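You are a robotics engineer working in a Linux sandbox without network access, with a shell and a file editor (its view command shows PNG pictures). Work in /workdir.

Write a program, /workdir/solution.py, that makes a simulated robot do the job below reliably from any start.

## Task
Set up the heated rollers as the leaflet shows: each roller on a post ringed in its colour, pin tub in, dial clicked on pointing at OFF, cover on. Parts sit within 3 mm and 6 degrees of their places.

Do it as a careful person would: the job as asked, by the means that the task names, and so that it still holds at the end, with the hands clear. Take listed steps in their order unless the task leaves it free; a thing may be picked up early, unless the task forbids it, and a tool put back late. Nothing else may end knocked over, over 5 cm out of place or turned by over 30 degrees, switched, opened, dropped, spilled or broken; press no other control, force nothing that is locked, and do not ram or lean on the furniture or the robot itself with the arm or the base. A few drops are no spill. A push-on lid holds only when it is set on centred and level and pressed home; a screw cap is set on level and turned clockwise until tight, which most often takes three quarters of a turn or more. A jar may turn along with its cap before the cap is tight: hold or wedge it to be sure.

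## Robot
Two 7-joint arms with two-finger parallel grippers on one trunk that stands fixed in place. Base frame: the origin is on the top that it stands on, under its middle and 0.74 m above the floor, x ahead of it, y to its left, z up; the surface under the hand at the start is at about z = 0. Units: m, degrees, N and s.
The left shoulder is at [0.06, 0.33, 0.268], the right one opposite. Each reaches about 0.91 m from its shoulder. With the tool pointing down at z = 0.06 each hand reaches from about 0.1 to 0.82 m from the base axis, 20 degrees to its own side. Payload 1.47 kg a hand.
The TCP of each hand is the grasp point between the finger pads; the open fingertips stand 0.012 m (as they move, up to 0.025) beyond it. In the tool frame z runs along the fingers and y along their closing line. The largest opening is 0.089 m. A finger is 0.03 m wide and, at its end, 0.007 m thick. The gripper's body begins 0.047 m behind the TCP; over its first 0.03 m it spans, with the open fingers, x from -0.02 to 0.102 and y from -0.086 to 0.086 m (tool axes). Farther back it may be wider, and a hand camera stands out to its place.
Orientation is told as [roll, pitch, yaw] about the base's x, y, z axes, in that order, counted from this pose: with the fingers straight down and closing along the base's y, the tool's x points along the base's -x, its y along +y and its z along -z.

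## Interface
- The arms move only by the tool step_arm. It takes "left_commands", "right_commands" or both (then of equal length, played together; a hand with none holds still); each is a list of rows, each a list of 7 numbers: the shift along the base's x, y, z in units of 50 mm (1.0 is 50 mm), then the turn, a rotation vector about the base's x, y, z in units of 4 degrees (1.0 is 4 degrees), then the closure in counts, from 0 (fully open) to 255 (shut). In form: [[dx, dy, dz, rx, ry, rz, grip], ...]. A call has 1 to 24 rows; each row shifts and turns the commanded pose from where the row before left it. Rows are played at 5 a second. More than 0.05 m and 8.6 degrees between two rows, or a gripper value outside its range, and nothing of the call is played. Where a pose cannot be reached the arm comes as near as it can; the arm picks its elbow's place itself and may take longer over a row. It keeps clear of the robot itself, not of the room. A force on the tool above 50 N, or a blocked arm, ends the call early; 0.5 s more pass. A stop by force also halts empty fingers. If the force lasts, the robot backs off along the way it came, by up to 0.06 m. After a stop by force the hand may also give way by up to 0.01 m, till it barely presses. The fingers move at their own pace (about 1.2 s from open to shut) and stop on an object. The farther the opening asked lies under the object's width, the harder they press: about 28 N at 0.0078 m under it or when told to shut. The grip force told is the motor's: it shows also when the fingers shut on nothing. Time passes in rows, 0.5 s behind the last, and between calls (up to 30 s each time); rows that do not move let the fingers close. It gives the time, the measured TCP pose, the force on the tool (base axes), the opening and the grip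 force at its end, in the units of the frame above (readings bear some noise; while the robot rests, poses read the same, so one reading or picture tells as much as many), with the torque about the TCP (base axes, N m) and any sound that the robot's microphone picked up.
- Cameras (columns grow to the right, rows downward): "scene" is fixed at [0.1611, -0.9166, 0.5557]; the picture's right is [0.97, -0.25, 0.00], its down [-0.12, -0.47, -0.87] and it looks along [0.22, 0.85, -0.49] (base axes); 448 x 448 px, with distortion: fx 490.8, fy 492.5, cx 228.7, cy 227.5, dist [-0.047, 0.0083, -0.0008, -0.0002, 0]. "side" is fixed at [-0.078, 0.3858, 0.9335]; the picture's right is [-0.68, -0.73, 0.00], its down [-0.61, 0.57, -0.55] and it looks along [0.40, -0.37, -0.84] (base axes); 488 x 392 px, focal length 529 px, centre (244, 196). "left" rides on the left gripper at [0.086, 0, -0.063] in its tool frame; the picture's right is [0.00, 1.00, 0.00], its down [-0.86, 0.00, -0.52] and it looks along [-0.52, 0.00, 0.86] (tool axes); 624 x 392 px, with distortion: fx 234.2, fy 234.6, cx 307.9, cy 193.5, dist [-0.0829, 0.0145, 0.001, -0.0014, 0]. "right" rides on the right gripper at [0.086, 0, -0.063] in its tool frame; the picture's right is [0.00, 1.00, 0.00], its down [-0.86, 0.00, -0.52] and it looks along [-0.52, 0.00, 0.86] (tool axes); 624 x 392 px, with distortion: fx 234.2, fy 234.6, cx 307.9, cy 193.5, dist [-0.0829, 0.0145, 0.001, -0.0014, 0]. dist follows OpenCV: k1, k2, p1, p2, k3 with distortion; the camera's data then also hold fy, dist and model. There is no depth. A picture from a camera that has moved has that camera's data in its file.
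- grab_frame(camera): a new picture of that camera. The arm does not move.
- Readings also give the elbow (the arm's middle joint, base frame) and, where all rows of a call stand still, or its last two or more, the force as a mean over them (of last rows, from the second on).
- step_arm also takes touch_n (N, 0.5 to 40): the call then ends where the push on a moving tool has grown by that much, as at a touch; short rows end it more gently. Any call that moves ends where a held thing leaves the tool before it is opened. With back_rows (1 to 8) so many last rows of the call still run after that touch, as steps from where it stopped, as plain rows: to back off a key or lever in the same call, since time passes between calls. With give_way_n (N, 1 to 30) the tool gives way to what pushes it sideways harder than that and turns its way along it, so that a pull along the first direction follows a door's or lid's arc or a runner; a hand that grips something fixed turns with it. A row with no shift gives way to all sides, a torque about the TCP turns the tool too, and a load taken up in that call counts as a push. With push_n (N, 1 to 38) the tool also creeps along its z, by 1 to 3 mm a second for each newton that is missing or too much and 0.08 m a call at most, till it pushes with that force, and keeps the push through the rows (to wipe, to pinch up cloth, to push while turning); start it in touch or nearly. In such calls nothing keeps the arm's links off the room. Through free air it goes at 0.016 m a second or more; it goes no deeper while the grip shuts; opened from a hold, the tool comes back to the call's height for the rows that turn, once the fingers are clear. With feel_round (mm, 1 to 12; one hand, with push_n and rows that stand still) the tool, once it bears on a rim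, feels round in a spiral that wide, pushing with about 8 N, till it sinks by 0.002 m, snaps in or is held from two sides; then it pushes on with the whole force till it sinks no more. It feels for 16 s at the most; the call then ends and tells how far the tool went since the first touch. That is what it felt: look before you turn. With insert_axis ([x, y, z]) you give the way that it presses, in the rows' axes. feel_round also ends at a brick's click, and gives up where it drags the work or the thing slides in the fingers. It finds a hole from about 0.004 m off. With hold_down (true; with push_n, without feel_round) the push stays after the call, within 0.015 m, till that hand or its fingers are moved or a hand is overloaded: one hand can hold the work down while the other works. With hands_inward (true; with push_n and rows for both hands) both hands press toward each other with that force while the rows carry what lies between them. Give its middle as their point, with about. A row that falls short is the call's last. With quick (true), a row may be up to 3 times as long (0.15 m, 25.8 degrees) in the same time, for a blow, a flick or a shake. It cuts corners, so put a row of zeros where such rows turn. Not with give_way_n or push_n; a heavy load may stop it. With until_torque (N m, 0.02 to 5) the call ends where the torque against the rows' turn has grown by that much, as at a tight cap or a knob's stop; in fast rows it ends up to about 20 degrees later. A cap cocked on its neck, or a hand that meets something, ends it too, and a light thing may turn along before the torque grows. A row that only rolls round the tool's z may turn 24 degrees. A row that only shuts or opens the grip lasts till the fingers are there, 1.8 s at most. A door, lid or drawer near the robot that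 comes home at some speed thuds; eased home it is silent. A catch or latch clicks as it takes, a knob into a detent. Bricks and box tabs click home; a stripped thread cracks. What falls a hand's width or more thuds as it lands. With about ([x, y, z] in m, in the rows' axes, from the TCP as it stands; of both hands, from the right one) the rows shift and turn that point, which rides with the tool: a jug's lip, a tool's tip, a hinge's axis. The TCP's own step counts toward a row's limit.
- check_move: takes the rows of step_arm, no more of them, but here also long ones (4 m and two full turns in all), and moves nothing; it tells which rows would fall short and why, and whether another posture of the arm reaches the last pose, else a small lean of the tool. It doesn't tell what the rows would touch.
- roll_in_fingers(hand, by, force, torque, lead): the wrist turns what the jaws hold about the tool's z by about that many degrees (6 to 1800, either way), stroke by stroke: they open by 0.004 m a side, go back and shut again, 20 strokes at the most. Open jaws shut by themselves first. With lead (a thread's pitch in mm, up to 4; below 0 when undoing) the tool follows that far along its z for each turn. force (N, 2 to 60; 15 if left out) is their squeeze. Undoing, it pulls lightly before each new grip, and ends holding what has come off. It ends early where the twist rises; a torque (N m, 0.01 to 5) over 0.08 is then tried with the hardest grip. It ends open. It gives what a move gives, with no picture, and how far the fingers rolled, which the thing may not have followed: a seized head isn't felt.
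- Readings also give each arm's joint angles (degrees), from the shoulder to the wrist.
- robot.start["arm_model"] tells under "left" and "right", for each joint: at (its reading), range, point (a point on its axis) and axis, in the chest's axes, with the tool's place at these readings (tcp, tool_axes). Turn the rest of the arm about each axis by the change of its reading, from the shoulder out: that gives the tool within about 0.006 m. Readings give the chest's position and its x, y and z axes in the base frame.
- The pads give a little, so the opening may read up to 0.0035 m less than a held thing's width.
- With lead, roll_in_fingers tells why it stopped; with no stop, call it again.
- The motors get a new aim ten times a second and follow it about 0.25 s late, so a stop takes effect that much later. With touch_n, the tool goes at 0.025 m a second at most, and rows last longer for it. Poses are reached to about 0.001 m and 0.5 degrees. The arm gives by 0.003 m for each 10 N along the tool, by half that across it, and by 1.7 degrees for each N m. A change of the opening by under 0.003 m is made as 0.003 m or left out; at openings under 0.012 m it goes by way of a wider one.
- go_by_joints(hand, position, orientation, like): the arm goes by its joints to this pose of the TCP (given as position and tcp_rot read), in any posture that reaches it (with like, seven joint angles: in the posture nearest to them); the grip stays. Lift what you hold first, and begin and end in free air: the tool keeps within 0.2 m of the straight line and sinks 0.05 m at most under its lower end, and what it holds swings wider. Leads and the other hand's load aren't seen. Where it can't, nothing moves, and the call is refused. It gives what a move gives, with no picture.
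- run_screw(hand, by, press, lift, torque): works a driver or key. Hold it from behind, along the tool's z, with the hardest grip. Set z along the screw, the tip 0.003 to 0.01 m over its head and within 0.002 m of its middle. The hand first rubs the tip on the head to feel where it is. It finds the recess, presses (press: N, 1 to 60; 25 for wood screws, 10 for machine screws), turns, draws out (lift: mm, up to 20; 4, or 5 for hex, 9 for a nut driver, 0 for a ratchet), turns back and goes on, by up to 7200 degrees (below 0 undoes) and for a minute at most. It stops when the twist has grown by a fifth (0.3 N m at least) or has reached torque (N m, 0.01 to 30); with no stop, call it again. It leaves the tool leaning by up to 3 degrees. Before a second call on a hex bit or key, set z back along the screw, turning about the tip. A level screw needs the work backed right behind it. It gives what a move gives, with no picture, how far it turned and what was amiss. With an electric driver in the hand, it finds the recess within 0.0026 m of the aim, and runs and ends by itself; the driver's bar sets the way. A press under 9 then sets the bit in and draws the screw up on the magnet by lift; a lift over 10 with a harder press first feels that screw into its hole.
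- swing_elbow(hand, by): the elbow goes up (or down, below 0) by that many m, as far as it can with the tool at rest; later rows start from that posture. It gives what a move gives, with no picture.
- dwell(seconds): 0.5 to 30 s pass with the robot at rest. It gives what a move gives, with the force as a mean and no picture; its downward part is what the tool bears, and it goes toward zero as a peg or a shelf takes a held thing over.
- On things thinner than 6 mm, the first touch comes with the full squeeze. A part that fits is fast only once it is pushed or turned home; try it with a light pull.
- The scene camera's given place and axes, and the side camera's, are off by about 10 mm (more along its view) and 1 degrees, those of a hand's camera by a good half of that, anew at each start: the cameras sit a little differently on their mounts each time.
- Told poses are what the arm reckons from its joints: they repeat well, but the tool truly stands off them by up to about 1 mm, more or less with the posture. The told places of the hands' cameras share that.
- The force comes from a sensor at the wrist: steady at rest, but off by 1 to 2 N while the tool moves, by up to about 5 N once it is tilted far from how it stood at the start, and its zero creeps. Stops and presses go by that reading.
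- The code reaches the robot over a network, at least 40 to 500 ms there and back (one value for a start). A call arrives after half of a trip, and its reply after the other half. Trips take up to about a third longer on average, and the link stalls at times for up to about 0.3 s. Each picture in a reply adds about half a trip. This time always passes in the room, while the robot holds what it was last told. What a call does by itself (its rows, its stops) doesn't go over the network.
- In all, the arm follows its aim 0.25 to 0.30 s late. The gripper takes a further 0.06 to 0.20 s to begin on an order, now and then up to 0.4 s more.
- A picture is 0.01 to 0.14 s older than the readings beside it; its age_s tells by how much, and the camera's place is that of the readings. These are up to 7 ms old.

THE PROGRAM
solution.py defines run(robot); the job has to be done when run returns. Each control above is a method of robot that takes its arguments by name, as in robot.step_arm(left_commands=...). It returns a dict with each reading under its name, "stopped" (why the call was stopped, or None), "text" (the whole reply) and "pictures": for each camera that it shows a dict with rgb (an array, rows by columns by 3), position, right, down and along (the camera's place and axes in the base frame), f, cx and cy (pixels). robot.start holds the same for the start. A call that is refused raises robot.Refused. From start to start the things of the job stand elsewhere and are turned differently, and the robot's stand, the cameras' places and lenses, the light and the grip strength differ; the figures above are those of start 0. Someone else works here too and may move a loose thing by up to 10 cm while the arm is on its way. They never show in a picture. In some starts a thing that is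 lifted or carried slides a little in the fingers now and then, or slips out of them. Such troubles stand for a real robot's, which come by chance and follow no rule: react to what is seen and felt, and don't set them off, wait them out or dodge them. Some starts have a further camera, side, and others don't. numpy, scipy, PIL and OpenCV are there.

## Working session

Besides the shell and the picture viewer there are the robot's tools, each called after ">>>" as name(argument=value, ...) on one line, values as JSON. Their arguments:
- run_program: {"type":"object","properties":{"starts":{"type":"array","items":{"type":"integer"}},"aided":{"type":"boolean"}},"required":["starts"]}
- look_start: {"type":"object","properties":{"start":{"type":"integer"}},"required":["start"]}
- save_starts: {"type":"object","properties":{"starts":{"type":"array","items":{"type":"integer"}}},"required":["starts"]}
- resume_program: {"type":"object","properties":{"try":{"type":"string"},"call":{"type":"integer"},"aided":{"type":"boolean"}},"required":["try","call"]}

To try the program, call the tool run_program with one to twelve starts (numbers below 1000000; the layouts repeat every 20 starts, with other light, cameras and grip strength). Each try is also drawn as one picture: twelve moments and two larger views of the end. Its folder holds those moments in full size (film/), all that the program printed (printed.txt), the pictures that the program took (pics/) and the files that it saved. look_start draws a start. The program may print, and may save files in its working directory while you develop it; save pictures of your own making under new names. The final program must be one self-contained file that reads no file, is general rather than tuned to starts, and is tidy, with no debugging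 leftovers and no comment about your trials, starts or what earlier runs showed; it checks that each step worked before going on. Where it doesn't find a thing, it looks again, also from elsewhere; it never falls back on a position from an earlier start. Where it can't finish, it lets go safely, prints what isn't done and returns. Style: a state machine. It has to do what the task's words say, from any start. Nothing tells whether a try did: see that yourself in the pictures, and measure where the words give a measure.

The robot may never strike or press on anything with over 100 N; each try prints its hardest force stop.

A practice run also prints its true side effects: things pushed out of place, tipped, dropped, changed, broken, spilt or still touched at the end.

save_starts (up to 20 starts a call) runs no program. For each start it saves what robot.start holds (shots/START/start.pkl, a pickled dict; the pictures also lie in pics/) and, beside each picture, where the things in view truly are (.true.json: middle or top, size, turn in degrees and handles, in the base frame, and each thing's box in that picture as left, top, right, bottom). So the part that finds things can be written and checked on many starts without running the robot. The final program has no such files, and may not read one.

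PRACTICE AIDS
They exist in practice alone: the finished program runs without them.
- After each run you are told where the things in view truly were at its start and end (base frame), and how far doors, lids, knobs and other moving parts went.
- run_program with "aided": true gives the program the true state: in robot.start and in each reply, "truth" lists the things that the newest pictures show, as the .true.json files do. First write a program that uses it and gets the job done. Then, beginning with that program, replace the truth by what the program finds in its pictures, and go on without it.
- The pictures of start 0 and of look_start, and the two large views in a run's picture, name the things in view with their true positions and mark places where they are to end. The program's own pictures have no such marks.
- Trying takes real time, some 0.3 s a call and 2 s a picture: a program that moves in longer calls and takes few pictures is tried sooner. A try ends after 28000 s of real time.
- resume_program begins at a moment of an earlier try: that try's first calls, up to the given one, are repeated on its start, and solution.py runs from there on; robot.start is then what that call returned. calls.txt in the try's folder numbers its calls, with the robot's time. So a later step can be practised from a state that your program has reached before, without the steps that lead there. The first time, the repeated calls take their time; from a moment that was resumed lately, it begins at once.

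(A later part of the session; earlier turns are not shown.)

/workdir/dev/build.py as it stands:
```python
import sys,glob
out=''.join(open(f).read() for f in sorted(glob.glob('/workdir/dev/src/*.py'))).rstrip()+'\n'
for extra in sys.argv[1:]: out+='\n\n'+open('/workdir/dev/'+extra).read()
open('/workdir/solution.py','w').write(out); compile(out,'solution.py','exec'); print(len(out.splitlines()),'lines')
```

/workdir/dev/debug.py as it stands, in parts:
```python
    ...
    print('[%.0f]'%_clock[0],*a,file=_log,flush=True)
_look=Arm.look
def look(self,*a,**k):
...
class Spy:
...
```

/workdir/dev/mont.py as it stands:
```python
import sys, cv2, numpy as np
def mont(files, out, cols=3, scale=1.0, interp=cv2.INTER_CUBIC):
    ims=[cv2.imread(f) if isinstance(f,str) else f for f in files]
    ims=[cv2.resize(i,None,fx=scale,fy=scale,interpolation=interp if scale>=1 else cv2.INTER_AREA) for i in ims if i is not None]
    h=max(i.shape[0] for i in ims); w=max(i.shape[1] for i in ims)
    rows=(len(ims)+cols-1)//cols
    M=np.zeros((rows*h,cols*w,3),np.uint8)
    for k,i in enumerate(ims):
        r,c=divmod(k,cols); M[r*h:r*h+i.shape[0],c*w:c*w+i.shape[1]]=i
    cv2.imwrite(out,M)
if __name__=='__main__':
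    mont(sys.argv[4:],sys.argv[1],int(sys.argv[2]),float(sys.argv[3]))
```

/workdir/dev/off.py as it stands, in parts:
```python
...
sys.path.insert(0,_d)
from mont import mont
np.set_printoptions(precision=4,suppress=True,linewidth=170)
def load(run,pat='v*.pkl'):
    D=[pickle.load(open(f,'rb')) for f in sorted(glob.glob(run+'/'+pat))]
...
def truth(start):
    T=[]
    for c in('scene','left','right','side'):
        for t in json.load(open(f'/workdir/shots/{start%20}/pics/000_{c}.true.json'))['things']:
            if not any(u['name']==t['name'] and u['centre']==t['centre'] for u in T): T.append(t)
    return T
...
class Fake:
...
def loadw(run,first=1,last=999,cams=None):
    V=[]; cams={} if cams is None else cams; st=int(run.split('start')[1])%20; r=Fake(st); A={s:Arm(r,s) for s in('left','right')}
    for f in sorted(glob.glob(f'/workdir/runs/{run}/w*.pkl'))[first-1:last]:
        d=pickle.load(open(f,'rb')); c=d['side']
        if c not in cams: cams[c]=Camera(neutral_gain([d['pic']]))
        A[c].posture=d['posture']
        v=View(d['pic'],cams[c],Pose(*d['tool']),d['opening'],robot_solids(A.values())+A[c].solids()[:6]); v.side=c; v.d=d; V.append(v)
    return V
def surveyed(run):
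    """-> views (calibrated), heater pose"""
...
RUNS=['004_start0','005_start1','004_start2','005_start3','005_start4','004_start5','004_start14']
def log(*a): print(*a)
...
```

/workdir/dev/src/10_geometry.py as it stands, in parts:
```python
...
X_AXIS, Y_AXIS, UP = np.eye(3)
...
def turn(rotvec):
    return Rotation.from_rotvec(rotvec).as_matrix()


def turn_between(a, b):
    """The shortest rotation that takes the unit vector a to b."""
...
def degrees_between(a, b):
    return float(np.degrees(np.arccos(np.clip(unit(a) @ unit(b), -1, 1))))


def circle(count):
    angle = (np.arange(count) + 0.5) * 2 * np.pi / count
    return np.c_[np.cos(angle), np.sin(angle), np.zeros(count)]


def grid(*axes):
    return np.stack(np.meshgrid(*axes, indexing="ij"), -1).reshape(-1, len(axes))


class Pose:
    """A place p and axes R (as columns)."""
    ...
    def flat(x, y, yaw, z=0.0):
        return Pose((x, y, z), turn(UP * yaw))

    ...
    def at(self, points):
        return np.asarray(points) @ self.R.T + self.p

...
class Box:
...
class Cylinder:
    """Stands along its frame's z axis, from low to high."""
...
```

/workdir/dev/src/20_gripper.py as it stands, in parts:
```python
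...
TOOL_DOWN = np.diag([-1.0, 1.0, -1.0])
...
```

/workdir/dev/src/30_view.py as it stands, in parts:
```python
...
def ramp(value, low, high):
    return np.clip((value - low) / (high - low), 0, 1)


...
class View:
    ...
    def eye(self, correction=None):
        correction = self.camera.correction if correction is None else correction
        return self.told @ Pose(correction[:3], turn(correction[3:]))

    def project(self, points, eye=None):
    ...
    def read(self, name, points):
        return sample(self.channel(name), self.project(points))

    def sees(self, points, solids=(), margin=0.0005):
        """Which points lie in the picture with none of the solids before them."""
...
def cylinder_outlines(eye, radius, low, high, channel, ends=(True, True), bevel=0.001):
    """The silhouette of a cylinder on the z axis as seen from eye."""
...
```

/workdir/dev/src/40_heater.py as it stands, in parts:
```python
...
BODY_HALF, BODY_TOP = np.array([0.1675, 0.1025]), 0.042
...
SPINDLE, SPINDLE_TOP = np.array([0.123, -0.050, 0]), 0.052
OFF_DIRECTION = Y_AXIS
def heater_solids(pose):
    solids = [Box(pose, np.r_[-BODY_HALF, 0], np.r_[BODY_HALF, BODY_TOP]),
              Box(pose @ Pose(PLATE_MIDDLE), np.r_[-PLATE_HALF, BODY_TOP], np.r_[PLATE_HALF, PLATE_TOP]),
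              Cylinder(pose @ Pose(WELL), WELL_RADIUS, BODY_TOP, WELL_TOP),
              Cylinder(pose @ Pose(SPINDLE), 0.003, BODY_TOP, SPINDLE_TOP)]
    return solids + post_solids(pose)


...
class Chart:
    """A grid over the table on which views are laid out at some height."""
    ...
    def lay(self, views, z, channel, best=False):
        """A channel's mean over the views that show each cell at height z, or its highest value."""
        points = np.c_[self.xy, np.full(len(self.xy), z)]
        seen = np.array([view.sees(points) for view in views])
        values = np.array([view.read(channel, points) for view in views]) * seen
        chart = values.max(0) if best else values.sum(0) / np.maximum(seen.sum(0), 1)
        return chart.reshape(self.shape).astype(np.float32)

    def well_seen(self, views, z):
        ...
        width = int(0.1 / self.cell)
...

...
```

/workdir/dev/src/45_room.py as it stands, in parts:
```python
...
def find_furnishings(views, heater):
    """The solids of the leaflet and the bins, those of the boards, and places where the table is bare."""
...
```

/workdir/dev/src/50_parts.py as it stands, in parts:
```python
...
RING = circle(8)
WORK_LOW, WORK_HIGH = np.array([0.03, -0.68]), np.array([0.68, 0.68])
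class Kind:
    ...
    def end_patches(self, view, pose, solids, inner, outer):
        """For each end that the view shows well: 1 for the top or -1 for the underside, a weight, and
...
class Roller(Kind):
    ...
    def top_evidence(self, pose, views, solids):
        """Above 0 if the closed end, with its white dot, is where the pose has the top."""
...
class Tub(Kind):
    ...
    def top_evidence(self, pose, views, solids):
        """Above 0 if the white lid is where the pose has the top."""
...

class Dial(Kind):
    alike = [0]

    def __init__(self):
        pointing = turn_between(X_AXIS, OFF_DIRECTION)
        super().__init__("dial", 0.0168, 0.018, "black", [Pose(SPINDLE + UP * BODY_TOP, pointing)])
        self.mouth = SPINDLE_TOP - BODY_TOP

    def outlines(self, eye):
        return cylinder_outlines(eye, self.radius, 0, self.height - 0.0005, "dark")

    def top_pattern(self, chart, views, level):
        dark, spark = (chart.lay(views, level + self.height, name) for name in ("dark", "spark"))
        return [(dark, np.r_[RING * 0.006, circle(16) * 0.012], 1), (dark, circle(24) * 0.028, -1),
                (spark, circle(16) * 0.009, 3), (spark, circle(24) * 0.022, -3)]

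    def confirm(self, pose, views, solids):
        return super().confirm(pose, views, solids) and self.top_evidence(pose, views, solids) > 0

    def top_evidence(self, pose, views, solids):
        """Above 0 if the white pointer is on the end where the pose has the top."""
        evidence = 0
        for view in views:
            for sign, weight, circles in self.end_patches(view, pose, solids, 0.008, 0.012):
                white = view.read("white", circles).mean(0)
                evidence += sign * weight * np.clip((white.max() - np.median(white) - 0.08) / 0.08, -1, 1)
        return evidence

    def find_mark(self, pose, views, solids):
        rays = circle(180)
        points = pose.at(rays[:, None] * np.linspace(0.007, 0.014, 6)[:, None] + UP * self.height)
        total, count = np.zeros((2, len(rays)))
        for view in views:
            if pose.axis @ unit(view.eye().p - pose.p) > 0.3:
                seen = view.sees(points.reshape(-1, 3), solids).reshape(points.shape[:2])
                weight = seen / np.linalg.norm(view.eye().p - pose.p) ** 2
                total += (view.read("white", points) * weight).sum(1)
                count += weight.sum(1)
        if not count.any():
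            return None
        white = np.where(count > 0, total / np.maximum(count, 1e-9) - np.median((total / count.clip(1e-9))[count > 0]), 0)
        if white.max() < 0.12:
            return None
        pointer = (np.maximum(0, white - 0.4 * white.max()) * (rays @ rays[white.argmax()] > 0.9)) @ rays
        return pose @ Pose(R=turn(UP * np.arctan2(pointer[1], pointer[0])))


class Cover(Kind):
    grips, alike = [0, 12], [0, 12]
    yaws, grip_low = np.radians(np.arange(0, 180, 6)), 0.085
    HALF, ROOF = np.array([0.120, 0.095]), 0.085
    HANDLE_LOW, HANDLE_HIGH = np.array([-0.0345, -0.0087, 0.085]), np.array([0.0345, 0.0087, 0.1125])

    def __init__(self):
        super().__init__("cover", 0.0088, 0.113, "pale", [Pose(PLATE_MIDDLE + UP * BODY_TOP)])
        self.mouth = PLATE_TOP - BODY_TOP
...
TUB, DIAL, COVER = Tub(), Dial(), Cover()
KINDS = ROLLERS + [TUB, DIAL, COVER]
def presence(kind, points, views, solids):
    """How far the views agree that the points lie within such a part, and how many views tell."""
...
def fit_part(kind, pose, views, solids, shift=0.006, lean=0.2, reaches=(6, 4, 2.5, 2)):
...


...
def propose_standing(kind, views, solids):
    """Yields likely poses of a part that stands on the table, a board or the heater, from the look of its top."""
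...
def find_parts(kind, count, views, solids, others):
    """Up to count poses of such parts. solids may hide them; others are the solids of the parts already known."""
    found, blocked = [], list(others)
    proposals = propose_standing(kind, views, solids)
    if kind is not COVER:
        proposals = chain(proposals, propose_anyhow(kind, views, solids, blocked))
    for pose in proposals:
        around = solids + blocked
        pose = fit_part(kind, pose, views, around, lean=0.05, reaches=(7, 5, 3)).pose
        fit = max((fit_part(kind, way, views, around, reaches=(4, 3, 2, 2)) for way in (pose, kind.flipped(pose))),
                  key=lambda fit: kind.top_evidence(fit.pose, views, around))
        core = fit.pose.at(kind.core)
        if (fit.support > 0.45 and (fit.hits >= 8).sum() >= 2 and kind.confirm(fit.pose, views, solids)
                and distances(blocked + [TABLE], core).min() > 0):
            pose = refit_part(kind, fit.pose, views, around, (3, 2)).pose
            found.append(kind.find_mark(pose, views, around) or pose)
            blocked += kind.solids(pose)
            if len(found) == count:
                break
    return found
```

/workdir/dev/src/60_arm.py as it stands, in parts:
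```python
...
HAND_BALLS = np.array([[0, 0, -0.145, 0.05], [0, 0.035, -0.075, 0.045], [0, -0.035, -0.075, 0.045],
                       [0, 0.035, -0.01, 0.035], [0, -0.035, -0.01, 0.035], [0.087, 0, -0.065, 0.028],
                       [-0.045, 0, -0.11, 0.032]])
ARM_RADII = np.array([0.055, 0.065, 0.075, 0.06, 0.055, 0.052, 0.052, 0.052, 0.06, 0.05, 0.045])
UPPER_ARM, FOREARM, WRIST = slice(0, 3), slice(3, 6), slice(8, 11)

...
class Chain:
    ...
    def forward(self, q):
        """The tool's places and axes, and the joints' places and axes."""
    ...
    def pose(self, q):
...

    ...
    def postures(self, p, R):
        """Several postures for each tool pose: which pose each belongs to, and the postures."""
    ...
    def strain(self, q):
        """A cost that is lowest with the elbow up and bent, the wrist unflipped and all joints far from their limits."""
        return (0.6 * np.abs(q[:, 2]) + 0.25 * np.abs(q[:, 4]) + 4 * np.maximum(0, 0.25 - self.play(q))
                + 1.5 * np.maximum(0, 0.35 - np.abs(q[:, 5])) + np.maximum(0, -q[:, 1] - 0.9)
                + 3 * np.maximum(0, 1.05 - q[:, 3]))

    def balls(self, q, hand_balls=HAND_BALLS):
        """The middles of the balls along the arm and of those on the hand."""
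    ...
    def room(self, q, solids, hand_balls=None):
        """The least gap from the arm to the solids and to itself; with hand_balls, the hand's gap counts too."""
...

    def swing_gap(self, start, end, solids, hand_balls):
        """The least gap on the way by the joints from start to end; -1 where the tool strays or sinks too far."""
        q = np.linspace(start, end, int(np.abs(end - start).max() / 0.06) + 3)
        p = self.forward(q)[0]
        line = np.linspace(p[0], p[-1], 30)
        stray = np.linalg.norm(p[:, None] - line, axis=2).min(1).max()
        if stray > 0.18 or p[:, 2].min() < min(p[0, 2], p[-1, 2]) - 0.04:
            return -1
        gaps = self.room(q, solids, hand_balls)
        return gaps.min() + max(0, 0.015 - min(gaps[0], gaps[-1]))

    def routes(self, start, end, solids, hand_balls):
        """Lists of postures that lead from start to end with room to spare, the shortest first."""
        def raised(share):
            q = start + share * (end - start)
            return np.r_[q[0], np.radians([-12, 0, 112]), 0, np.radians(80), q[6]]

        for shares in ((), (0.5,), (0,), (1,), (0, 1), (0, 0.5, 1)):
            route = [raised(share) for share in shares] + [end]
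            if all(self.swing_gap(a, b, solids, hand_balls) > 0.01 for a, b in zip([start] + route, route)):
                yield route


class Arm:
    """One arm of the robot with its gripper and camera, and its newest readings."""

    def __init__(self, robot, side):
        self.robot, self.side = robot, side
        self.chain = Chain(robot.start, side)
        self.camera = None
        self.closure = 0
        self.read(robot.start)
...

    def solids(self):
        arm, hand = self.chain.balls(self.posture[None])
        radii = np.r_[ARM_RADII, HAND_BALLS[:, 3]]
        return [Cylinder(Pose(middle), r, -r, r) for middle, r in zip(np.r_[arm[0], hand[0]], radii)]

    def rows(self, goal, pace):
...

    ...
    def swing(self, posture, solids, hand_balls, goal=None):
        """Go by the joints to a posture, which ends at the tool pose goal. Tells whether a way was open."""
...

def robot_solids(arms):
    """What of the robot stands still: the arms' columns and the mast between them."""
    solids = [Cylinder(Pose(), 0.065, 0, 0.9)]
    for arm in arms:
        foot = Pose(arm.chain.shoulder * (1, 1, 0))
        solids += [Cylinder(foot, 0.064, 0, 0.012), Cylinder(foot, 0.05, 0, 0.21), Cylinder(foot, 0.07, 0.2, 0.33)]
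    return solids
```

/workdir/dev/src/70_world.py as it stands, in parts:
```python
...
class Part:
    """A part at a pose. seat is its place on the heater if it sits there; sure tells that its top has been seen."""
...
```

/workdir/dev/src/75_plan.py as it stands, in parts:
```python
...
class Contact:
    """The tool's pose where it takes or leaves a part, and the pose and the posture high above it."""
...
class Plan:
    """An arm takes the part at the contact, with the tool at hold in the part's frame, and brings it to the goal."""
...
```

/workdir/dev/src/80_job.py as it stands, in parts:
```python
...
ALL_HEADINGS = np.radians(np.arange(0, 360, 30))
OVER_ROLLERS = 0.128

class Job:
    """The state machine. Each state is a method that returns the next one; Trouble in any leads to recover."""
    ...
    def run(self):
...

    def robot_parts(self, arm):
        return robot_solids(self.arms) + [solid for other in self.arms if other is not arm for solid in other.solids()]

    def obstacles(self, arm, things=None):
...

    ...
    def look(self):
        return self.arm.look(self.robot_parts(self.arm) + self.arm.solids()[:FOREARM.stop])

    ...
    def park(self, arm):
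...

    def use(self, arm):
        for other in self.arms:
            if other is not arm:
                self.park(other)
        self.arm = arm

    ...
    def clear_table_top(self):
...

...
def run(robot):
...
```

```bash
cd /workdir/dev; for s in 17 16 13; do sed -n '/FOUND/,$p' ../runs/008_start$s/log.txt | cut -c1-900 | sed 's/np.True_/T/g;s/np.False_/F/g'; grep go_b ../runs/008_start$s/log.txt | tail -2 | cut -c1-200; done
cat >> debug.py <<'E'
def dump(job,name):
    w=job.world; P=lambda p:p and (p.p,p.R); B=lambda b:(P(b.pose),b.half)
    S=lambda p:(KINDS.index(p.kind),P(p.pose),p.kind.seats.index(p.seat) if p.seat else None,p.sure)
    pl=job.plan
    pickle.dump(dict(heater=P(w.heater),furn=[B(b) for b in w.furnishings],boards=[B(b) for b in w.boards],spots=w.spots,parts=[S(p) for p in w.parts],
      arms=[(a.posture,P(a.pose),a.opening) for a in job.arms],arm=job.arms.index(job.arm),holding=job.holding,
      plan=pl and dict(part=w.parts.index(pl.part) if pl.part in w.parts else None,arm=job.arms.index(pl.arm),hold=P(pl.hold),tool=P(pl.contact.tool),top=P(pl.contact.top),posture=pl.contact.posture,goal=S(pl.goal))),open(name+'.pkl','wb'))
_k=[0]
def _wrap(name):
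    f=getattr(Job,name)
    def g(self):
        _k[0]+=1; dump(self,'s%03d'%_k[0]); log('STATE',name,'s%03d'%_k[0]); return f(self)
    g.__name__=name; setattr(Job,name,g)
for _name in STATES: _wrap(_name)
E
sed -i "s/^_n=//; s/^_look=Arm.look/STATES=[n for n in list(vars(Job))[list(vars(Job)).index('clear_table_top'):] if not n.startswith('__')]\n_look=Arm.look/" debug.py
sed -i "/log('STATE', state.__name__)/d" src/80_job.py
cat >> off.py <<'E'
def restore(run,n):
    d=pickle.load(open(f'/workdir/runs/{run}/s{int(n):03d}.pkl','rb')); job=Job(Fake(int(run.split('start')[1]))); w=job.world
    P=lambda p:p and Pose(*p); B=lambda b:Box(P(b[0]),-b[1],b[1]); S=lambda s:Part(KINDS[s[0]],P(s[1]),None if s[2] is None else KINDS[s[0]].seats[s[2]],s[3])
    w.heater,w.furnishings,w.boards,w.spots,w.parts=P(d['heater']),[B(b) for b in d['furn']],[B(b) for b in d['boards']],d['spots'],[S(s) for s in d['parts']]
    for a,(q,p,o) in zip(job.arms,d['arms']): a.posture,a.pose,a.opening=q,P(p),o
    job.arm,job.holding=job.arms[d['arm']],d['holding']; pl=d['plan']
    if pl and pl['part'] is not None: job.plan=Plan(w.parts[pl['part']],job.arms[pl['arm']],P(pl['hold']),Contact(P(pl['tool']),P(pl['top']),pl['posture'],0),S(pl['goal']),0)
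    return job
phi=lambda h:np.sign(h.R[2,0]+1e-6)*degrees_between(-h.axis,UP)
E
```

```text
[79] FOUND [('pink', [0.314, 0.317, 0.008], 0, T), ('pink', [0.421, 0.451, 0.008], 0, T), ('pink', [0.257, 0.45, 0.008], 0, T), ('purp', [0.226, 0.298, 0.008], 0, T), ('purp', [0.258, 0.384, 0.008], 0, T), ('purp', [0.422, 0.385, 0.008], 0, T), ('purp', [0.402, 0.23, 0.008], 0, T), ('teal', [0.444, 0.323, 0.008], 0, T), ('teal', [0.365, 0.439, 0.008], 0, T), ('teal', [0.339, 0.253, 0.008], 0, T), ('teal', [0.31, 0.389, 0.008], 0, T), ('pin ', [0.243, -0.229, 0.008], 0, T), ('dial', [0.245, -0.381, 0.007], 6, T), ('cove', [0.397, -0.3, 0.008], 0, True)]
[79] STATE choose
[79] PLAN pin tub [ 0.2434 -0.2294  0.008 ] tilt 0 left phi 0 cost 0.2 seat
[79] STATE approach
[111]   step l 1  [0.4121, 0.1918, 0.3217] [1.9, 11.4, 120.4] F [0.1, -0.1, 0.4] w 0.0581   
[111] REFUSED go_by_joints {'hand': 'left', 'position': [0.24341773818525814, -0.22941118908769498, 0.20541897163293757], 'orientation': [-0.00914974475840228, -0.0024516667070423157, 11.256606990796207], 'like': [71.8260386362189, 23.98839988965661, 0.001380699640445448, 88.9661925033946, -0.008116895692092244, 67.04523573236179, -96.91024628714187]} it found no way there; nothing moved
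[112]   go_b l 0  [0.36, 0.0401, 0.3356] [-0.1, -0.3, 64.2] F [-0.1, 0.0, 0.4] w 0.0581 [43, -12, 1, 112, 0, 80, -72]  {'like_off': 1.2}
[112] REFUSED go_by_joints {'hand': 'left', 'position': [0.24341773818525814, -0.22941118908769498, 0.20541897163293757], 'orientation': [-0.00914974475840228, -0.0024516667070423157, 11.256606990796207], 'like': [71.8260386362189, 23.98839988965661, 0.001380699640445448, 88.9661925033946, -0.008116895692092244, 67.04523573236179, -96.91024628714187]} it found no way there; nothing moved
[112] TROUBLE there is no way to the pin tub
[112] STATE recover
[112] STATE give_up
[112]   go_b l 0  [0.36, 0.0401, 0.3356] [-0.1, -0.3, 64.2] F [-0.1, 0.0, 0.4] w 0.0581 [43, -12, 1, 112, 0, 80, -72]  {'like_off': 1.2}
[112] REFUSED go_by_joints {'hand': 'left', 'position': [0.24341773818525814, -0.22941118908769498, 0.20541897163293757], 'orientation': [-0.00914974475840228, -0.0024516667070423157, 11.2566069907962
[92] FOUND [('pink', [0.341, 0.455, 0.008], 0, T), ('pink', [0.291, 0.318, 0.008], 0, T), ('pink', [0.21, 0.45, 0.008], 0, T), ('purp', [0.05, 0.245, -0.0], 0, T), ('purp', [0.373, 0.251, 0.008], 0, T), ('purp', [0.21, 0.384, 0.008], 0, T), ('purp', [0.39, 0.374, 0.008], 0, T), ('teal', [0.31, 0.233, 0.008], 0, T), ('teal', [0.266, 0.449, 0.008], 0, T), ('teal', [0.373, 0.317, 0.008], 0, T), ('teal', [0.276, 0.399, 0.008], 0, T), ('pin ', [0.194, -0.23, 0.008], 0, T), ('dial', [0.171, -0.403, 0.008], 0, T), ('cove', [0.348, -0.302, 0.008], 0, True)]
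[92] STATE choose
[92] PLAN pin tub [ 0.1943 -0.2304  0.008 ] tilt 0 right phi 0 cost 1.9 seat
[92] STATE approach
[124]   go_b l 0  [0.3298, 0.5501, 0.3599] [0.0, 0.3, 135.0] F [-0.4, 0.3, -0.2] w 0.0888 [-37, -25, -2, 119, 0, 86, -84]  {'like_off': 2.2}
[127]   step r 1  [0.3301, -0.5502, 0.3602] [0.0, 0.0, 134.8] F [0.2, 0.0, 0.1] w 0.0581   
[127] TROUBLE there is no way to the pin tub
[127] STATE recover
[127] STATE give_up
[91]   go_b l 0  [0.412, 0.1908, 0.3211] [1.8, 11.1, 120.5] F [-0.1, 0.2, -0.1] w 0.0888 [16, -26, 0, 128, 10, 70, -46]  {'like_off': 0.3}
[124]   go_b l 0  [0.3298, 0.5501, 0.3599] [0.0, 0.3, 135.0] F [-0.4, 0.3, -0.2] w 0.0888 [-37, -25, -2, 119, 0, 86, -84]  {'like_off': 2.2}
[84] FOUND [('pink', [0.236, 0.364, 0.008], 0, T), ('pink', [0.39, 0.363, 0.008], 0, T), ('pink', [0.338, 0.218, 0.008], 0, T), ('purp', [0.256, 0.284, 0.008], 0, T), ('purp', [0.405, 0.282, 0.008], 0, T), ('purp', [0.15, 0.142, -0.0], 0, T), ('purp', [0.45, 0.162, 0.008], 0, T), ('teal', [0.315, 0.288, 0.008], 0, T), ('teal', [0.313, 0.369, 0.008], 0, T), ('teal', [0.373, 0.169, 0.008], 0, T), ('teal', [0.462, 0.226, 0.012], 90, F), ('pin ', [0.232, -0.363, 0.008], 0, T), ('cove', [0.398, -0.403, 0.008], 0, True)]
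[84] STATE choose
[84] PLAN pin tub [ 0.2319 -0.3635  0.0081] tilt 0 right phi 0 cost 1.7 seat
[84] STATE approach
[117]   go_b l 0  [0.3308, 0.5494, 0.3595] [0.0, 0.3, 135.0] F [0.0, -0.1, 0.2] w 0.0888 [-37, -25, -2, 119, 0, 85, -84]  {'like_off': 2.4}
[119]   step r 1  [0.3295, -0.5503, 0.3598] [-0.1, -0.1, 135.0] F [0.2, 0.2, -0.2] w 0.058   
[119] TROUBLE there is no way to the pin tub
[119] STATE recover
[119] STATE give_up
[83]   go_b l 0  [0.4122, 0.1913, 0.3221] [2.0, 11.4, 120.4] F [0.4, 0.2, -0.1] w 0.0888 [16, -26, 0, 128, 10, 71, -46]  {'like_off': 0.2}
[117]   go_b l 0  [0.3308, 0.5494, 0.3595] [0.0, 0.3, 135.0] F [0.0, -0.1, 0.2] w 0.0888 [-37, -25, -2, 119, 0, 85, -84]  {'like_off': 2.4}
```

```bash
cd /workdir/dev; cat > probe_ref.py <<'E'
def run(robot):
    job=Job(Spy(robot)); job.clear_table_top(); R,L=job.arms
    job.park(R); print('right',np.degrees(R.posture).round())
    mid=np.radians([43,-12,1,112,0,80,-72])
    L.swing(mid,job.obstacles(L),HAND_BALLS)
    for x,y,z in((0.243,-0.229,0.205),(0.243,-0.229,0.25),(0.243,-0.229,0.3),(0.243,-0.15,0.205),(0.28,-0.229,0.205),(0.32,-0.229,0.205),(0.2,-0.15,0.205),(0.17,-0.1,0.205),(0.32,-0.3,0.205)):
        for yaw in(11,101):
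            g=Pose((x,y,z),turn(UP*np.radians(yaw))@TOOL_DOWN)
            r=robot.check_move(left_commands=L.rows(g,0.03))
            o,q=L.chain.postures(g.p[None],g.R[None]); q=q[L.chain.strain(q).argmin()]
            try:
                rr=robot.go_by_joints(hand='left',position=g.p.tolist(),orientation=[0,0,yaw],like=np.degrees(q).tolist()); ok='OK'; L.read(rr); L.swing(mid,job.obstacles(L),HAND_BALLS)
            except robot.Refused as e: ok='REFUSED'
            print(x,y,z,yaw,ok,'room %.3f'%L.chain.room(q[None],job.robot_parts(L),HAND_BALLS)[0],np.degrees(q).round().astype(int),r['text'][:260].replace('\n',' ') if 'left hand would fall short' in r else '')
E
python build.py debug.py probe_ref.py
```

```text
1860 lines
```

>>> run_program(starts=[17], aided=true)

```text
start 17: the program ran to its end; ended at 81 s after 53 calls; force stops 0; side effects: none; picture: runs/009_start17/film.png
truly, at the start (base frame, m): roller heater middle [0.285, 0.018, 0.051], turned -96.0 degrees; pink hair roller middle [0.422, 0.45, 0.042], turned -90.0 degrees; pink hair roller middle [0.315, 0.316, 0.042], turned 2.0 degrees; pink hair roller middle [0.258, 0.45, 0.042], turned -90.0 degrees; purple hair roller middle [0.422, 0.384, 0.042], turned -90.0 degrees; purple hair roller middle [0.402, 0.229, 0.042], turned 85.0 degrees; purple hair roller middle [0.258, 0.384, 0.042], turned -90.0 degrees; purple hair roller middle [0.227, 0.298, 0.042], turned 35.0 degrees; teal hair roller middle [0.444, 0.322, 0.042], turned -61.0 degrees; teal hair roller middle [0.366, 0.438, 0.042], turned 129.0 degrees; teal hair roller middle [0.34, 0.252, 0.042], turned -90.0 degrees; teal hair roller middle [0.311, 0.388, 0.042], turned -60.0 degrees; pin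 tub middle [0.245, -0.231, 0.033], turned -90.0 degrees; roller cover middle [0.399, -0.301, 0.065], turned -90.0 degrees; heat dial middle [0.248, -0.382, 0.017], turned 154.0 degrees; roller set leaflet middle [0.589, 0.068, 0.133], turned -87.0 degrees
truly, at the end (base frame, m): roller heater middle [0.285, 0.018, 0.051], turned -96.0 degrees; pink hair roller middle [0.422, 0.45, 0.042], turned -90.0 degrees; pink hair roller middle [0.315, 0.316, 0.042], turned 2.0 degrees; pink hair roller middle [0.258, 0.45, 0.042], turned -90.0 degrees; purple hair roller middle [0.422, 0.384, 0.042], turned -90.0 degrees; purple hair roller middle [0.402, 0.229, 0.042], turned 85.0 degrees; purple hair roller middle [0.258, 0.384, 0.042], turned -90.0 degrees; purple hair roller middle [0.227, 0.298, 0.042], turned 35.0 degrees; teal hair roller middle [0.444, 0.322, 0.042], turned -61.0 degrees; teal hair roller middle [0.366, 0.438, 0.042], turned 129.0 degrees; teal hair roller middle [0.34, 0.252, 0.042], turned -90.0 degrees; teal hair roller middle [0.311, 0.388, 0.042], turned -60.0 degrees; pin tub middle [0.245, -0.231, 0.033], turned -90.0 degrees; roller cover middle [0.399, -0.301, 0.065], turned -90.0 degrees; heat dial middle [0.248, -0.382, 0.017], turned 154.0 degrees; blue scarf middle [0.369, -0.528, 0.027], its own corners [[0.435, -0.459, 0.004], [0.279, -0.467, 0.004], [0.283, -0.576, 0.004], [0.466, -0.604, 0.006]], 28% lying open
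right [-37. -25.  -2. 119.  -1.  86. -83.]
0.243 -0.229 0.205 11 REFUSED room 0.031 [ 72  24   0  89   0  67 -97] left hand would fall short: row 11 (row 11: the arm would meet the other arm; short by 0.029 m and 5.0 degrees; no clear posture reaches the last pose from here; it does with the tool turned by [-12.0, 8.0, 0.0] degrees about the base axes)
0.243 -0.229 0.205 101 REFUSED room 0.040 [72 24  0 89  0 67 -7] left hand would fall short: row 11 (row 11: the arm would meet the other arm; short by 0.005 m and 1.0 degrees; no clear posture reaches the last pose from here; it does with the tool turned by [-15.0, -3.0, 0.0] degrees about the base axes)
0.243 -0.229 0.25 11 REFUSED room 0.031 [ 72  23   0  83   0  74 -97] left hand would fall short: row 11 (row 11: the arm would meet the other arm; short by 0.014 m and 2.0 degrees; no clear posture reaches the last pose from here; it does with the tool turned by [-12.0, 8.0, 0.0] degrees about the base axes)
0.243 -0.229 0.25 101 OK room 0.040 [72 23  0 83  0 74 -7] 
0.243 -0.229 0.3 11 OK room 0.041 [ 72  23   0  75   0  82 -97] 
0.243 -0.229 0.3 101 OK room 0.041 [72 23  0 75  0 82 -7] 
0.243 -0.15 0.205 11 OK room 0.057 [  69    9    0  109    0   61 -100] 
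0.243 -0.15 0.205 101 OK room 0.057 [ 69   9   0 109   0  61 -10] 
0.28 -0.229 0.205 11 OK room 0.054 [  68   27    0   85    0   68 -100] 
0.28 -0.229 0.205 101 OK room 0.054 [ 69  27   0  85   0  68 -10] 
0.32 -0.229 0.205 11 OK room 0.051 [  65   30    0   80    0   70 -104] 
0.32 -0.229 0.205 101 OK room 0.051 [ 65  30   0  80   0  70 -14] 
0.2 -0.15 0.205 11 OK room 0.034 [ 74   7   0 112   0  61 -95] 
0.2 -0.15 0.205 101 OK room 0.034 [ 74   7   0 112   0  61  -5] 
0.17 -0.1 0.205 11 OK room 0.023 [ 76  -3   0 125   0  59 -93] 
0.17 -0.1 0.205 101 OK room 0.023 [ 76  -3   0 125   0  59  -3] 
0.32 -0.3 0.205 11 OK room 0.042 [  68   49    0   49    0   82 -101] 
0.32 -0.3 0.205 101 OK room 0.042 [ 68  49   0  49   0  82 -11]
```

```bash
cd /workdir/dev; cat >> off.py <<'E'
def survey_views(run,last=18):
    V=loadw(run,1,last)
    for v in V: v.camera.correction=[x for x in V if x.side==v.side][-1].d['correction']; v.camera.calibrated=True
    return V
E
cat > t16.py <<'E'
from off import *
ims=[]
for run,c in(('008_start13',(0.270,-0.456,0.017)),('008_start17',(0.246,-0.381,0.017)),('004_start5',(0.21,-0.55,0.017))):
    V=surveyed(run)[0] if '004' in run else survey_views(run); n=0
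    if '004' in run: c=[t for t in truth(5) if t['name']=='heat dial'][0]['centre']
    c=np.array(c)
    for v in V:
        if v.sees(c[None])[0] and n<6:
            u=v.project(c).astype(int); im=cv2.copyMakeBorder(v.rgb[...,::-1],40,40,40,40,0)[u[1]+10:u[1]+70,u[0]+10:u[0]+70]
            ims.append(cv2.resize(im,None,fx=3.5,fy=3.5,interpolation=cv2.INTER_CUBIC)); n+=1
    ims+=[ims[0]*0]*(6-n)
mont(ims,'/workdir/view/a.png',6)
V=survey_views('008_start13'); H=Pose.flat(0.2805,-0.067,np.radians(3)); fixed=heater_solids(H)
for p in propose_standing(DIAL,V,fixed):
    f=fit_part(DIAL,p,V,fixed,lean=0.05,reaches=(7,5,3)); g=fit_part(DIAL,f.pose,V,fixed,reaches=(4,3,2,2))
    print(p.p,g.pose.p,'%.0f %.2f'%(g.pose.tilt,g.support),g.hits[g.expected>0],presence(DIAL,g.pose.at(DIAL.core),V,fixed)[0].mean(),DIAL.top_evidence(g.pose,V,fixed))
E
python t16.py
```

```text
[ 0.541  -0.001   0.0056] [ 0.5423 -0.0004  0.0079] 17 0.31 [16 13  9  7  2  1  7 11  0 11  9  8 10  9 18 13  1] 0.5914200536863564 1.4115922648847812
[ 0.268  -0.442   0.0056] [ 0.2717 -0.4517 -0.0002] 37 0.42 [14 14 20 15  1 21 13  5 14 16  6 17] 0.973581468508099 0.7508399405055108
[ 0.259  -0.619   0.0056] [ 0.2597 -0.64   -0.0112] 20 0.20 [ 7  0  3  3 18  2 11  7] 0.26540973452021943 0.4159337936592128
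[ 0.544 -0.22   0.044] [ 0.5423 -0.2185  0.0469] 10 0.28 [ 4  8 15  7  2  9 16  7  0 11] 0.5899089334037854 1.644573717324341
[0.541 0.038 0.044] [0.5412 0.0377 0.0459] 3 0.40 [17 12  6  9  7  8  5 18 10  2 17 17  8 14 10  8] 0.9602991720755656 2.982037173920983
[ 0.568 -0.148  0.044] [ 0.5528 -0.1507  0.0486] 15 0.31 [ 8 10  5  4  5 11 12 14 16 12  5  7  5 13] 0.8537454697855276 3.4807235198455393
[ 0.436 -0.61   0.044] [ 0.4287 -0.6034  0.0415] 4 0.39 [12 14 14 28  1 11  0  5] 0.8111063615875624 1.014674256276269
[ 0.421  -0.682   0.0056] [ 0.4141 -0.6668  0.0065] 4 0.26 [13  4 14  5  0 15  4  2] 0.7448910050905708 0.37790808347366656
```

View /workdir/view/a.png

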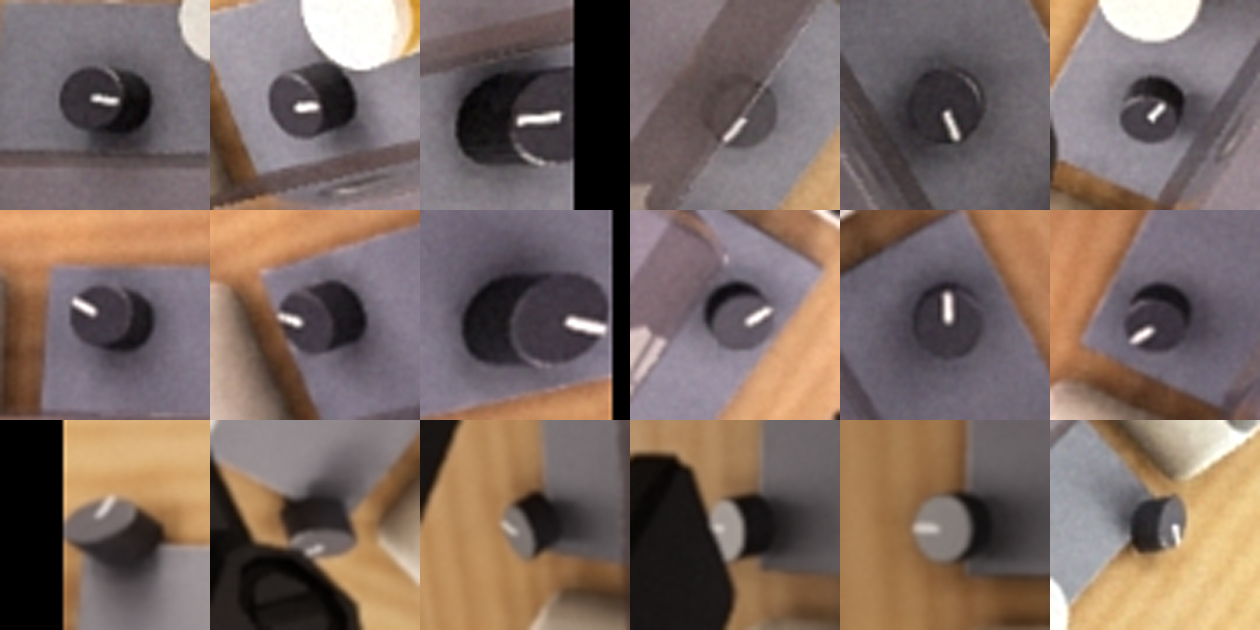

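```bash
cd /workdir/dev; python - <<'E'
p='src/50_parts.py'; s=open(p).read()
a=s.index("class Dial(Kind):"); b=s.index("class Cover(Kind):")
s=s[:a]+'''class Dial(Kind):
    alike, yaws = [0], np.radians(np.arange(0, 360, 15))
    POINTER = np.outer(np.linspace(0.006, 0.014, 5), X_AXIS)

    def __init__(self):
        pointing = turn_between(X_AXIS, OFF_DIRECTION)
        super().__init__("dial", 0.017, 0.018, "black", [Pose(SPINDLE + UP * BODY_TOP, pointing)])
        self.mouth = SPINDLE_TOP - BODY_TOP

    def outlines(self, eye):
        return cylinder_outlines(eye, self.radius - 0.0003, 0, self.height, "dark")

    def top_pattern(self, chart, views, level):
        dark, spark = (chart.lay(views, level + self.height, name) for name in ("dark", "spark"))
        blank = np.array([point for point in np.r_[RING * 0.006, circle(16) * 0.012] if point[0] < 0.002 or abs(point[1]) > 0.006])
        return [(dark, blank, 0.5), (dark, circle(24) * 0.028, -0.5), (spark, self.POINTER, 1), (spark, blank, -3),
                (spark, circle(24) * 0.022, -3)]

    def confirm(self, pose, views, solids):
        return presence(self, pose.at(self.core), views, solids)[0].mean() > 0.55 and self.top_evidence(pose, views, solids) > 0

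    def top_evidence(self, pose, views, solids):
        """Above 0 if the white pointer is on the end where the pose has the top."""
        evidence = 0
        for view in views:
            for sign, weight, circles in self.end_patches(view, pose, solids, 0.008, 0.012):
                white = view.read("white", circles).mean(0)
                evidence += sign * weight * np.clip((white.max() - np.median(white) - 0.08) / 0.08, -1, 1)
        return evidence

    def find_mark(self, pose, views, solids):
        face = grid(*[np.arange(-0.0156, 0.0157, 0.0004)] * 2, [self.height])
        face = face[np.hypot(face[:, 0], face[:, 1]) < 0.0145]
        lines = []
        for view in views:
            distance = np.linalg.norm(view.eye().p - pose.p)
            if pose.axis @ (view.eye().p - pose.p) > 0.35 * distance and view.sees(pose.at(face), solids).mean() > 0.8:
                white = view.read("white", pose.at(face))
                white -= np.median(white)
                weights = ramp(white, 0.35 * white.max(), 0.7 * white.max())
                weights *= np.linalg.norm(face - face[white.argmax()], axis=1) < 0.013
                if white.max() > 0.12:
                    sizes, axes = np.linalg.eigh(np.cov(face[:, :2].T, aweights=weights))
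                    line = axes[:, 1] * np.sign(axes[:, 1] @ (weights @ face[:, :2]))
                    lines += [line / distance ** 3] * int(sizes[1] > 3 * sizes[0])
        if not lines:
            return None
        x, y = np.sum(lines, 0)
        return pose @ Pose(R=turn(UP * np.arctan2(y, x)))


'''+s[b:]
s=s.replace("pose = fit_part(kind, pose, views, around, lean=0.05, reaches=(7, 5, 3)).pose","pose = fit_part(kind, pose, views, around, 0.003, 0.05, (5, 4, 3)).pose")
open(p,'w').write(s)

p='src/60_arm.py'; s=open(p).read()
a=s.index("    def swing_gap"); b=s.index("class Arm:")
s=s[:a]+'''    def swing_gap(self, start, end, solids, hand_balls):
        """The least gap on the way by the joints from start to end, forgiving what is tight at the ends already."""
        gaps = self.room(np.linspace(start, end, int(np.abs(end - start).max() / 0.06) + 3), solids, hand_balls)
        return gaps.min() + max(0, 0.015 - min(gaps[0], gaps[-1]))

    def stages(self, start, end):
        """Postures along the way by the joints, so close that the tool goes nearly straight between them."""
        p = self.forward(np.linspace(start, end, 30))[0]
        stray = np.linalg.norm(p[:, None] - np.linspace(p[0], p[-1], 30), axis=2).min(1).max()
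        if stray < 0.15 and p[:, 2].min() > min(p[0, 2], p[-1, 2]) - 0.035:
            return [end]
        middle = 0.45 * start + 0.55 * end
        return self.stages(start, middle) + self.stages(middle, end)

    def routes(self, start, end, solids, hand_balls):
        """Lists of postures that lead from start to end with room to spare, the shortest first."""
        def raised(share, wrist_from=None):
            q = start + share * (end - start)
            wrist = (0, np.radians(80), q[6]) if wrist_from is None else wrist_from[4:]
            return np.r_[q[0], np.radians([-12, 0, 112]), wrist]

        for stops in ([], [raised(0.5)], [raised(0)], [raised(1)], [raised(0), raised(1)], [raised(0, start)],
                      [raised(1, end)], [raised(0, start), raised(1, end)], [raised(0.5, start), raised(0.5, end)],
                      [raised(0, start), raised(0, end), raised(1, end)]):
            legs = list(zip([start] + stops, stops + [end]))
            if all(self.swing_gap(a, b, solids, hand_balls) > 0.01 for a, b in legs):
                yield [q for a, b in legs for q in self.stages(a, b)]


'''+s[b:]
s=s.replace('''    def solids(self):
        arm, hand = self.chain.balls(self.posture[None])
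        radii = np.r_[ARM_RADII, HAND_BALLS[:, 3]]
''','''    def column(self, margin=0):
        foot = Pose(self.chain.shoulder * (1, 1, 0))
        return [Cylinder(foot, radius + margin, low, high)
                for radius, low, high in ((0.064, 0, 0.012), (0.05, 0, 0.21), (0.07, 0.2, 0.33))]

    def links(self, margin=0):
        arm, hand = self.chain.balls(self.posture[None])
        radii = np.r_[ARM_RADII, HAND_BALLS[:, 3]] + margin
''')
a=s.index("def robot_solids(arms)")
s=s[:a].rstrip()+"\n\n\n"
s=s.replace("UPPER_ARM, FOREARM, WRIST =","MAST = Cylinder(Pose(), 0.065, 0, 0.9)\nUPPER_ARM, FOREARM, WRIST =")
s=s.replace("+ 3 * np.maximum(0, 1.05 - q[:, 3]))","+ 3 * np.maximum(0, 1.05 - q[:, 3]) + 0.6 * (q[:, 5] < 0))")
open(p,'w').write(s)

p='src/80_job.py'; s=open(p).read()
s=s.replace('''    def robot_parts(self, arm):
        return robot_solids(self.arms) + [solid for other in self.arms if other is not arm for solid in other.solids()]
''','''    def other(self, arm):
        return self.arms[self.arms[0] is arm]

    def robot_parts(self, arm, margin=ARMS_APART):
        return [MAST] + arm.column() + self.other(arm).column(margin) + self.other(arm).links(margin)
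''')
s=s.replace("self.robot_parts(self.arm) + self.arm.solids()[:FOREARM.stop]","self.robot_parts(self.arm, 0) + self.arm.links()[:FOREARM.stop]")
s=s.replace('''        for other in self.arms:
            if other is not arm:
                self.park(other)
''','''        self.park(self.other(arm))
''')
s=s.replace("OVER_ROLLERS = 0.128","OVER_ROLLERS, ARMS_APART = 0.128, 0.04")
open(p,'w').write(s)
p='off.py'; s=open(p).read()
s=s.replace("from mont import mont","from mont import mont\ndef robot_solids(A): return [MAST]+[x for a in A for x in a.column()]\nArm.solids=Arm.links")
open(p,'w').write(s)
E
cat > t17.py <<'E'
from off import *
for run in RUNS+['008_start13','008_start16','008_start17']:
    if sys.argv[1:] and int(run.split('start')[1])%2!=int(sys.argv[1]): continue
    T=truth(int(run.split('start')[1])); h=[t for t in T if t['name']=='roller heater'][0]; d=[t for t in T if t['name']=='heat dial'][0]
    V=surveyed(run)[0] if run in RUNS else survey_views(run); H=Pose.flat(*h['centre'][:2],np.radians(h['yaw']))
    fixed=heater_solids(H)+find_furnishings(V,H)[0]; print(run)
    for p in islice(propose_standing(DIAL,V,fixed),3):
        f=fit_part(DIAL,p,V,fixed,0.003,0.05,(5,4,3)); g=fit_part(DIAL,f.pose,V,fixed,reaches=(4,3,2,2)); m=DIAL.find_mark(g.pose,V,fixed)
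        print('  ',np.round(1000*(p.at(UP*0.009)-d['centre'])),np.round(1000*(g.pose.at(UP*0.009)-d['centre']),1),'T%.0f sup %.2f pres %.2f ev %.1f'%(g.pose.tilt,g.support,presence(DIAL,g.pose.at(DIAL.core),V,fixed)[0].mean(),DIAL.top_evidence(g.pose,V,fixed)),m and round((np.degrees(np.arctan2(m.R[1,0],m.R[0,0]))-d['yaw']+180)%360-180,1))
E
(OMP_NUM_THREADS=1 python t17.py 0 > o1.txt 2>&1 &  OMP_NUM_THREADS=1 python t17.py 1 > o2.txt 2>&1; wait); cat o1.txt o2.txt
```

```text
004_start0
   [-3.  3. -2.] [-0.2 -0.  -2.2] T3 sup 0.76 pres 0.94 ev 4.4 87.6
   [  96. -132.   36.] [  85.3 -128.4   34.1] T10 sup 0.24 pres 0.45 ev 0.7 5.7
   [21. -6. -2.] [20.   2.4 10.1] T10 sup 0.12 pres 0.49 ev 4.2 -87.9
004_start2
   [ 1. -1. -2.] [-1.6  1.8 -1. ] T4 sup 0.64 pres 0.92 ev 4.8 88.4
   [ 106. -151.   36.] [ 108.6 -144.5   26.6] T3 sup 0.50 pres 0.10 ev 1.9 124.4
   [ 250. -232.   36.] [ 250. -232.   36.] T0 sup 0.00 pres 0.20 ev 0.5 37.5
005_start4
   [ 2. -1. -2.] [-1.3  1.3 -1.4] T5 sup 0.76 pres 0.97 ev 1.9 86.7
   [128. -64.  36.] [128.  -75.5  34.6] T6 sup 0.19 pres 0.23 ev 0.0 None
   [ 5. 26. -2.] [ 3.8 32.4  3. ] T19 sup 0.27 pres 0.54 ev -0.3 133.5
004_start14
   [ 155. -115.   36.] [ 161.  -104.1   36.7] T6 sup 0.25 pres 0.61 ev 1.3 13.0
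   [ 5.  5. -2.] [ 0.5  1.3 -0.3] T3 sup 0.81 pres 0.82 ev 2.7 86.4
   [506. 224.  -2.] [509.6 229.8   0.8] T3 sup 0.70 pres 0.50 ev 0.0 None
008_start16
   [-0. -2. -2.] [-1.3  0.1 -1.6] T2 sup 0.88 pres 0.98 ev 1.9 90.3
   [144. -65.  36.] [135.4 -66.8  30.2] T2 sup 0.27 pres 0.24 ev 2.1 146.6
   [ 9. 25. -2.] [ 6.3 26.3 -3.5] T9 sup 0.21 pres 0.42 ev 0.7 -25.3
005_start1
   [-1. -1. -2.] [-2.   0.5  0.6] T4 sup 0.65 pres 0.95 ev 4.1 88.1
   [  98. -127.   36.] [  97.2 -134.8   37.3] T8 sup 0.15 pres 0.27 ev 0.0 None
   [ 56. 536.  36.] [ 54.6 532.4  36.1] T5 sup 0.14 pres 0.39 ev 6.3 11.7
005_start3
   [10. 10. -2.] [-0.3  2.1  0.3] T2 sup 0.78 pres 0.92 ev 1.6 90.3
   [ 103. -104.   36.] [ 101.9 -108.6   38.9] T13 sup 0.51 pres 0.33 ev 0.0 None
   [268. 478.  36.] [273.2 484.9  29.4] T15 sup 0.53 pres 0.50 ev 0.0 134.7
004_start5
   [156. -68.  38.] [151.4 -56.7  42.1] T30 sup 0.32 pres 0.66 ev 0.8 105.9
   [ 3. 10. -0.] [ 1.9  1.4 -0.5] T24 sup 0.80 pres 0.66 ev 0.5 87.7
008_start13
   [-1. 14. -2.] [ -4.9   4.4 -10.3] T41 sup 0.27 pres 0.93 ev 0.8 85.1
   [ 101. -118.   36.] [ 106.6 -113.2   37.4] T6 sup 0.27 pres 0.62 ev 1.6 146.5
008_start17
   [ 2.  0. -2.] [-1.9  1.3 -1.8] T5 sup 0.68 pres 0.98 ev 3.6 87.7
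   [125. -87.  36.] [123.6 -88.9  39.2] T4 sup 0.21 pres 0.46 ev 0.0 -40.6
   [-13. 174.  -2.] [-15.5 166.1 -13.8] T14 sup 0.10 pres 0.48 ev 4.4 None
```

```bash
cd /workdir/dev; cat > t18.py <<'E'
from off import *
ims=[]
for run in ['008_start13','005_start3','004_start5']:
    T=truth(int(run.split('start')[1])); d=np.array([t for t in T if t['name']=='heat dial'][0]['centre'])
    V=surveyed(run)[0] if run in RUNS else survey_views(run)
    ch=Chart(0.003,d[:2]-0.06,d[:2]+0.06)
    for n,k in(('spark',4),('dark',1.5)):
        ims.append(cv2.resize(np.uint8(np.clip(ch.lay(V,0.024,n)*k,0,1)*255),None,fx=7,fy=7,interpolation=0)[...,None].repeat(3,2))
    ims.append(cv2.resize(ch.well_seen(V,0.024)*255,None,fx=7,fy=7,interpolation=0)[...,None].repeat(3,2))
    ch=Chart(0.003, WORK_LOW - 0.05, WORK_HIGH + 0.05); ws=ch.well_seen(V,0.024); print(ch.read(ws.astype(np.float32),d[None]))
mont(ims,'/workdir/view/a.png',3)
E
python t18.py
```

```text
[1.]
[1.]
[1.]
```

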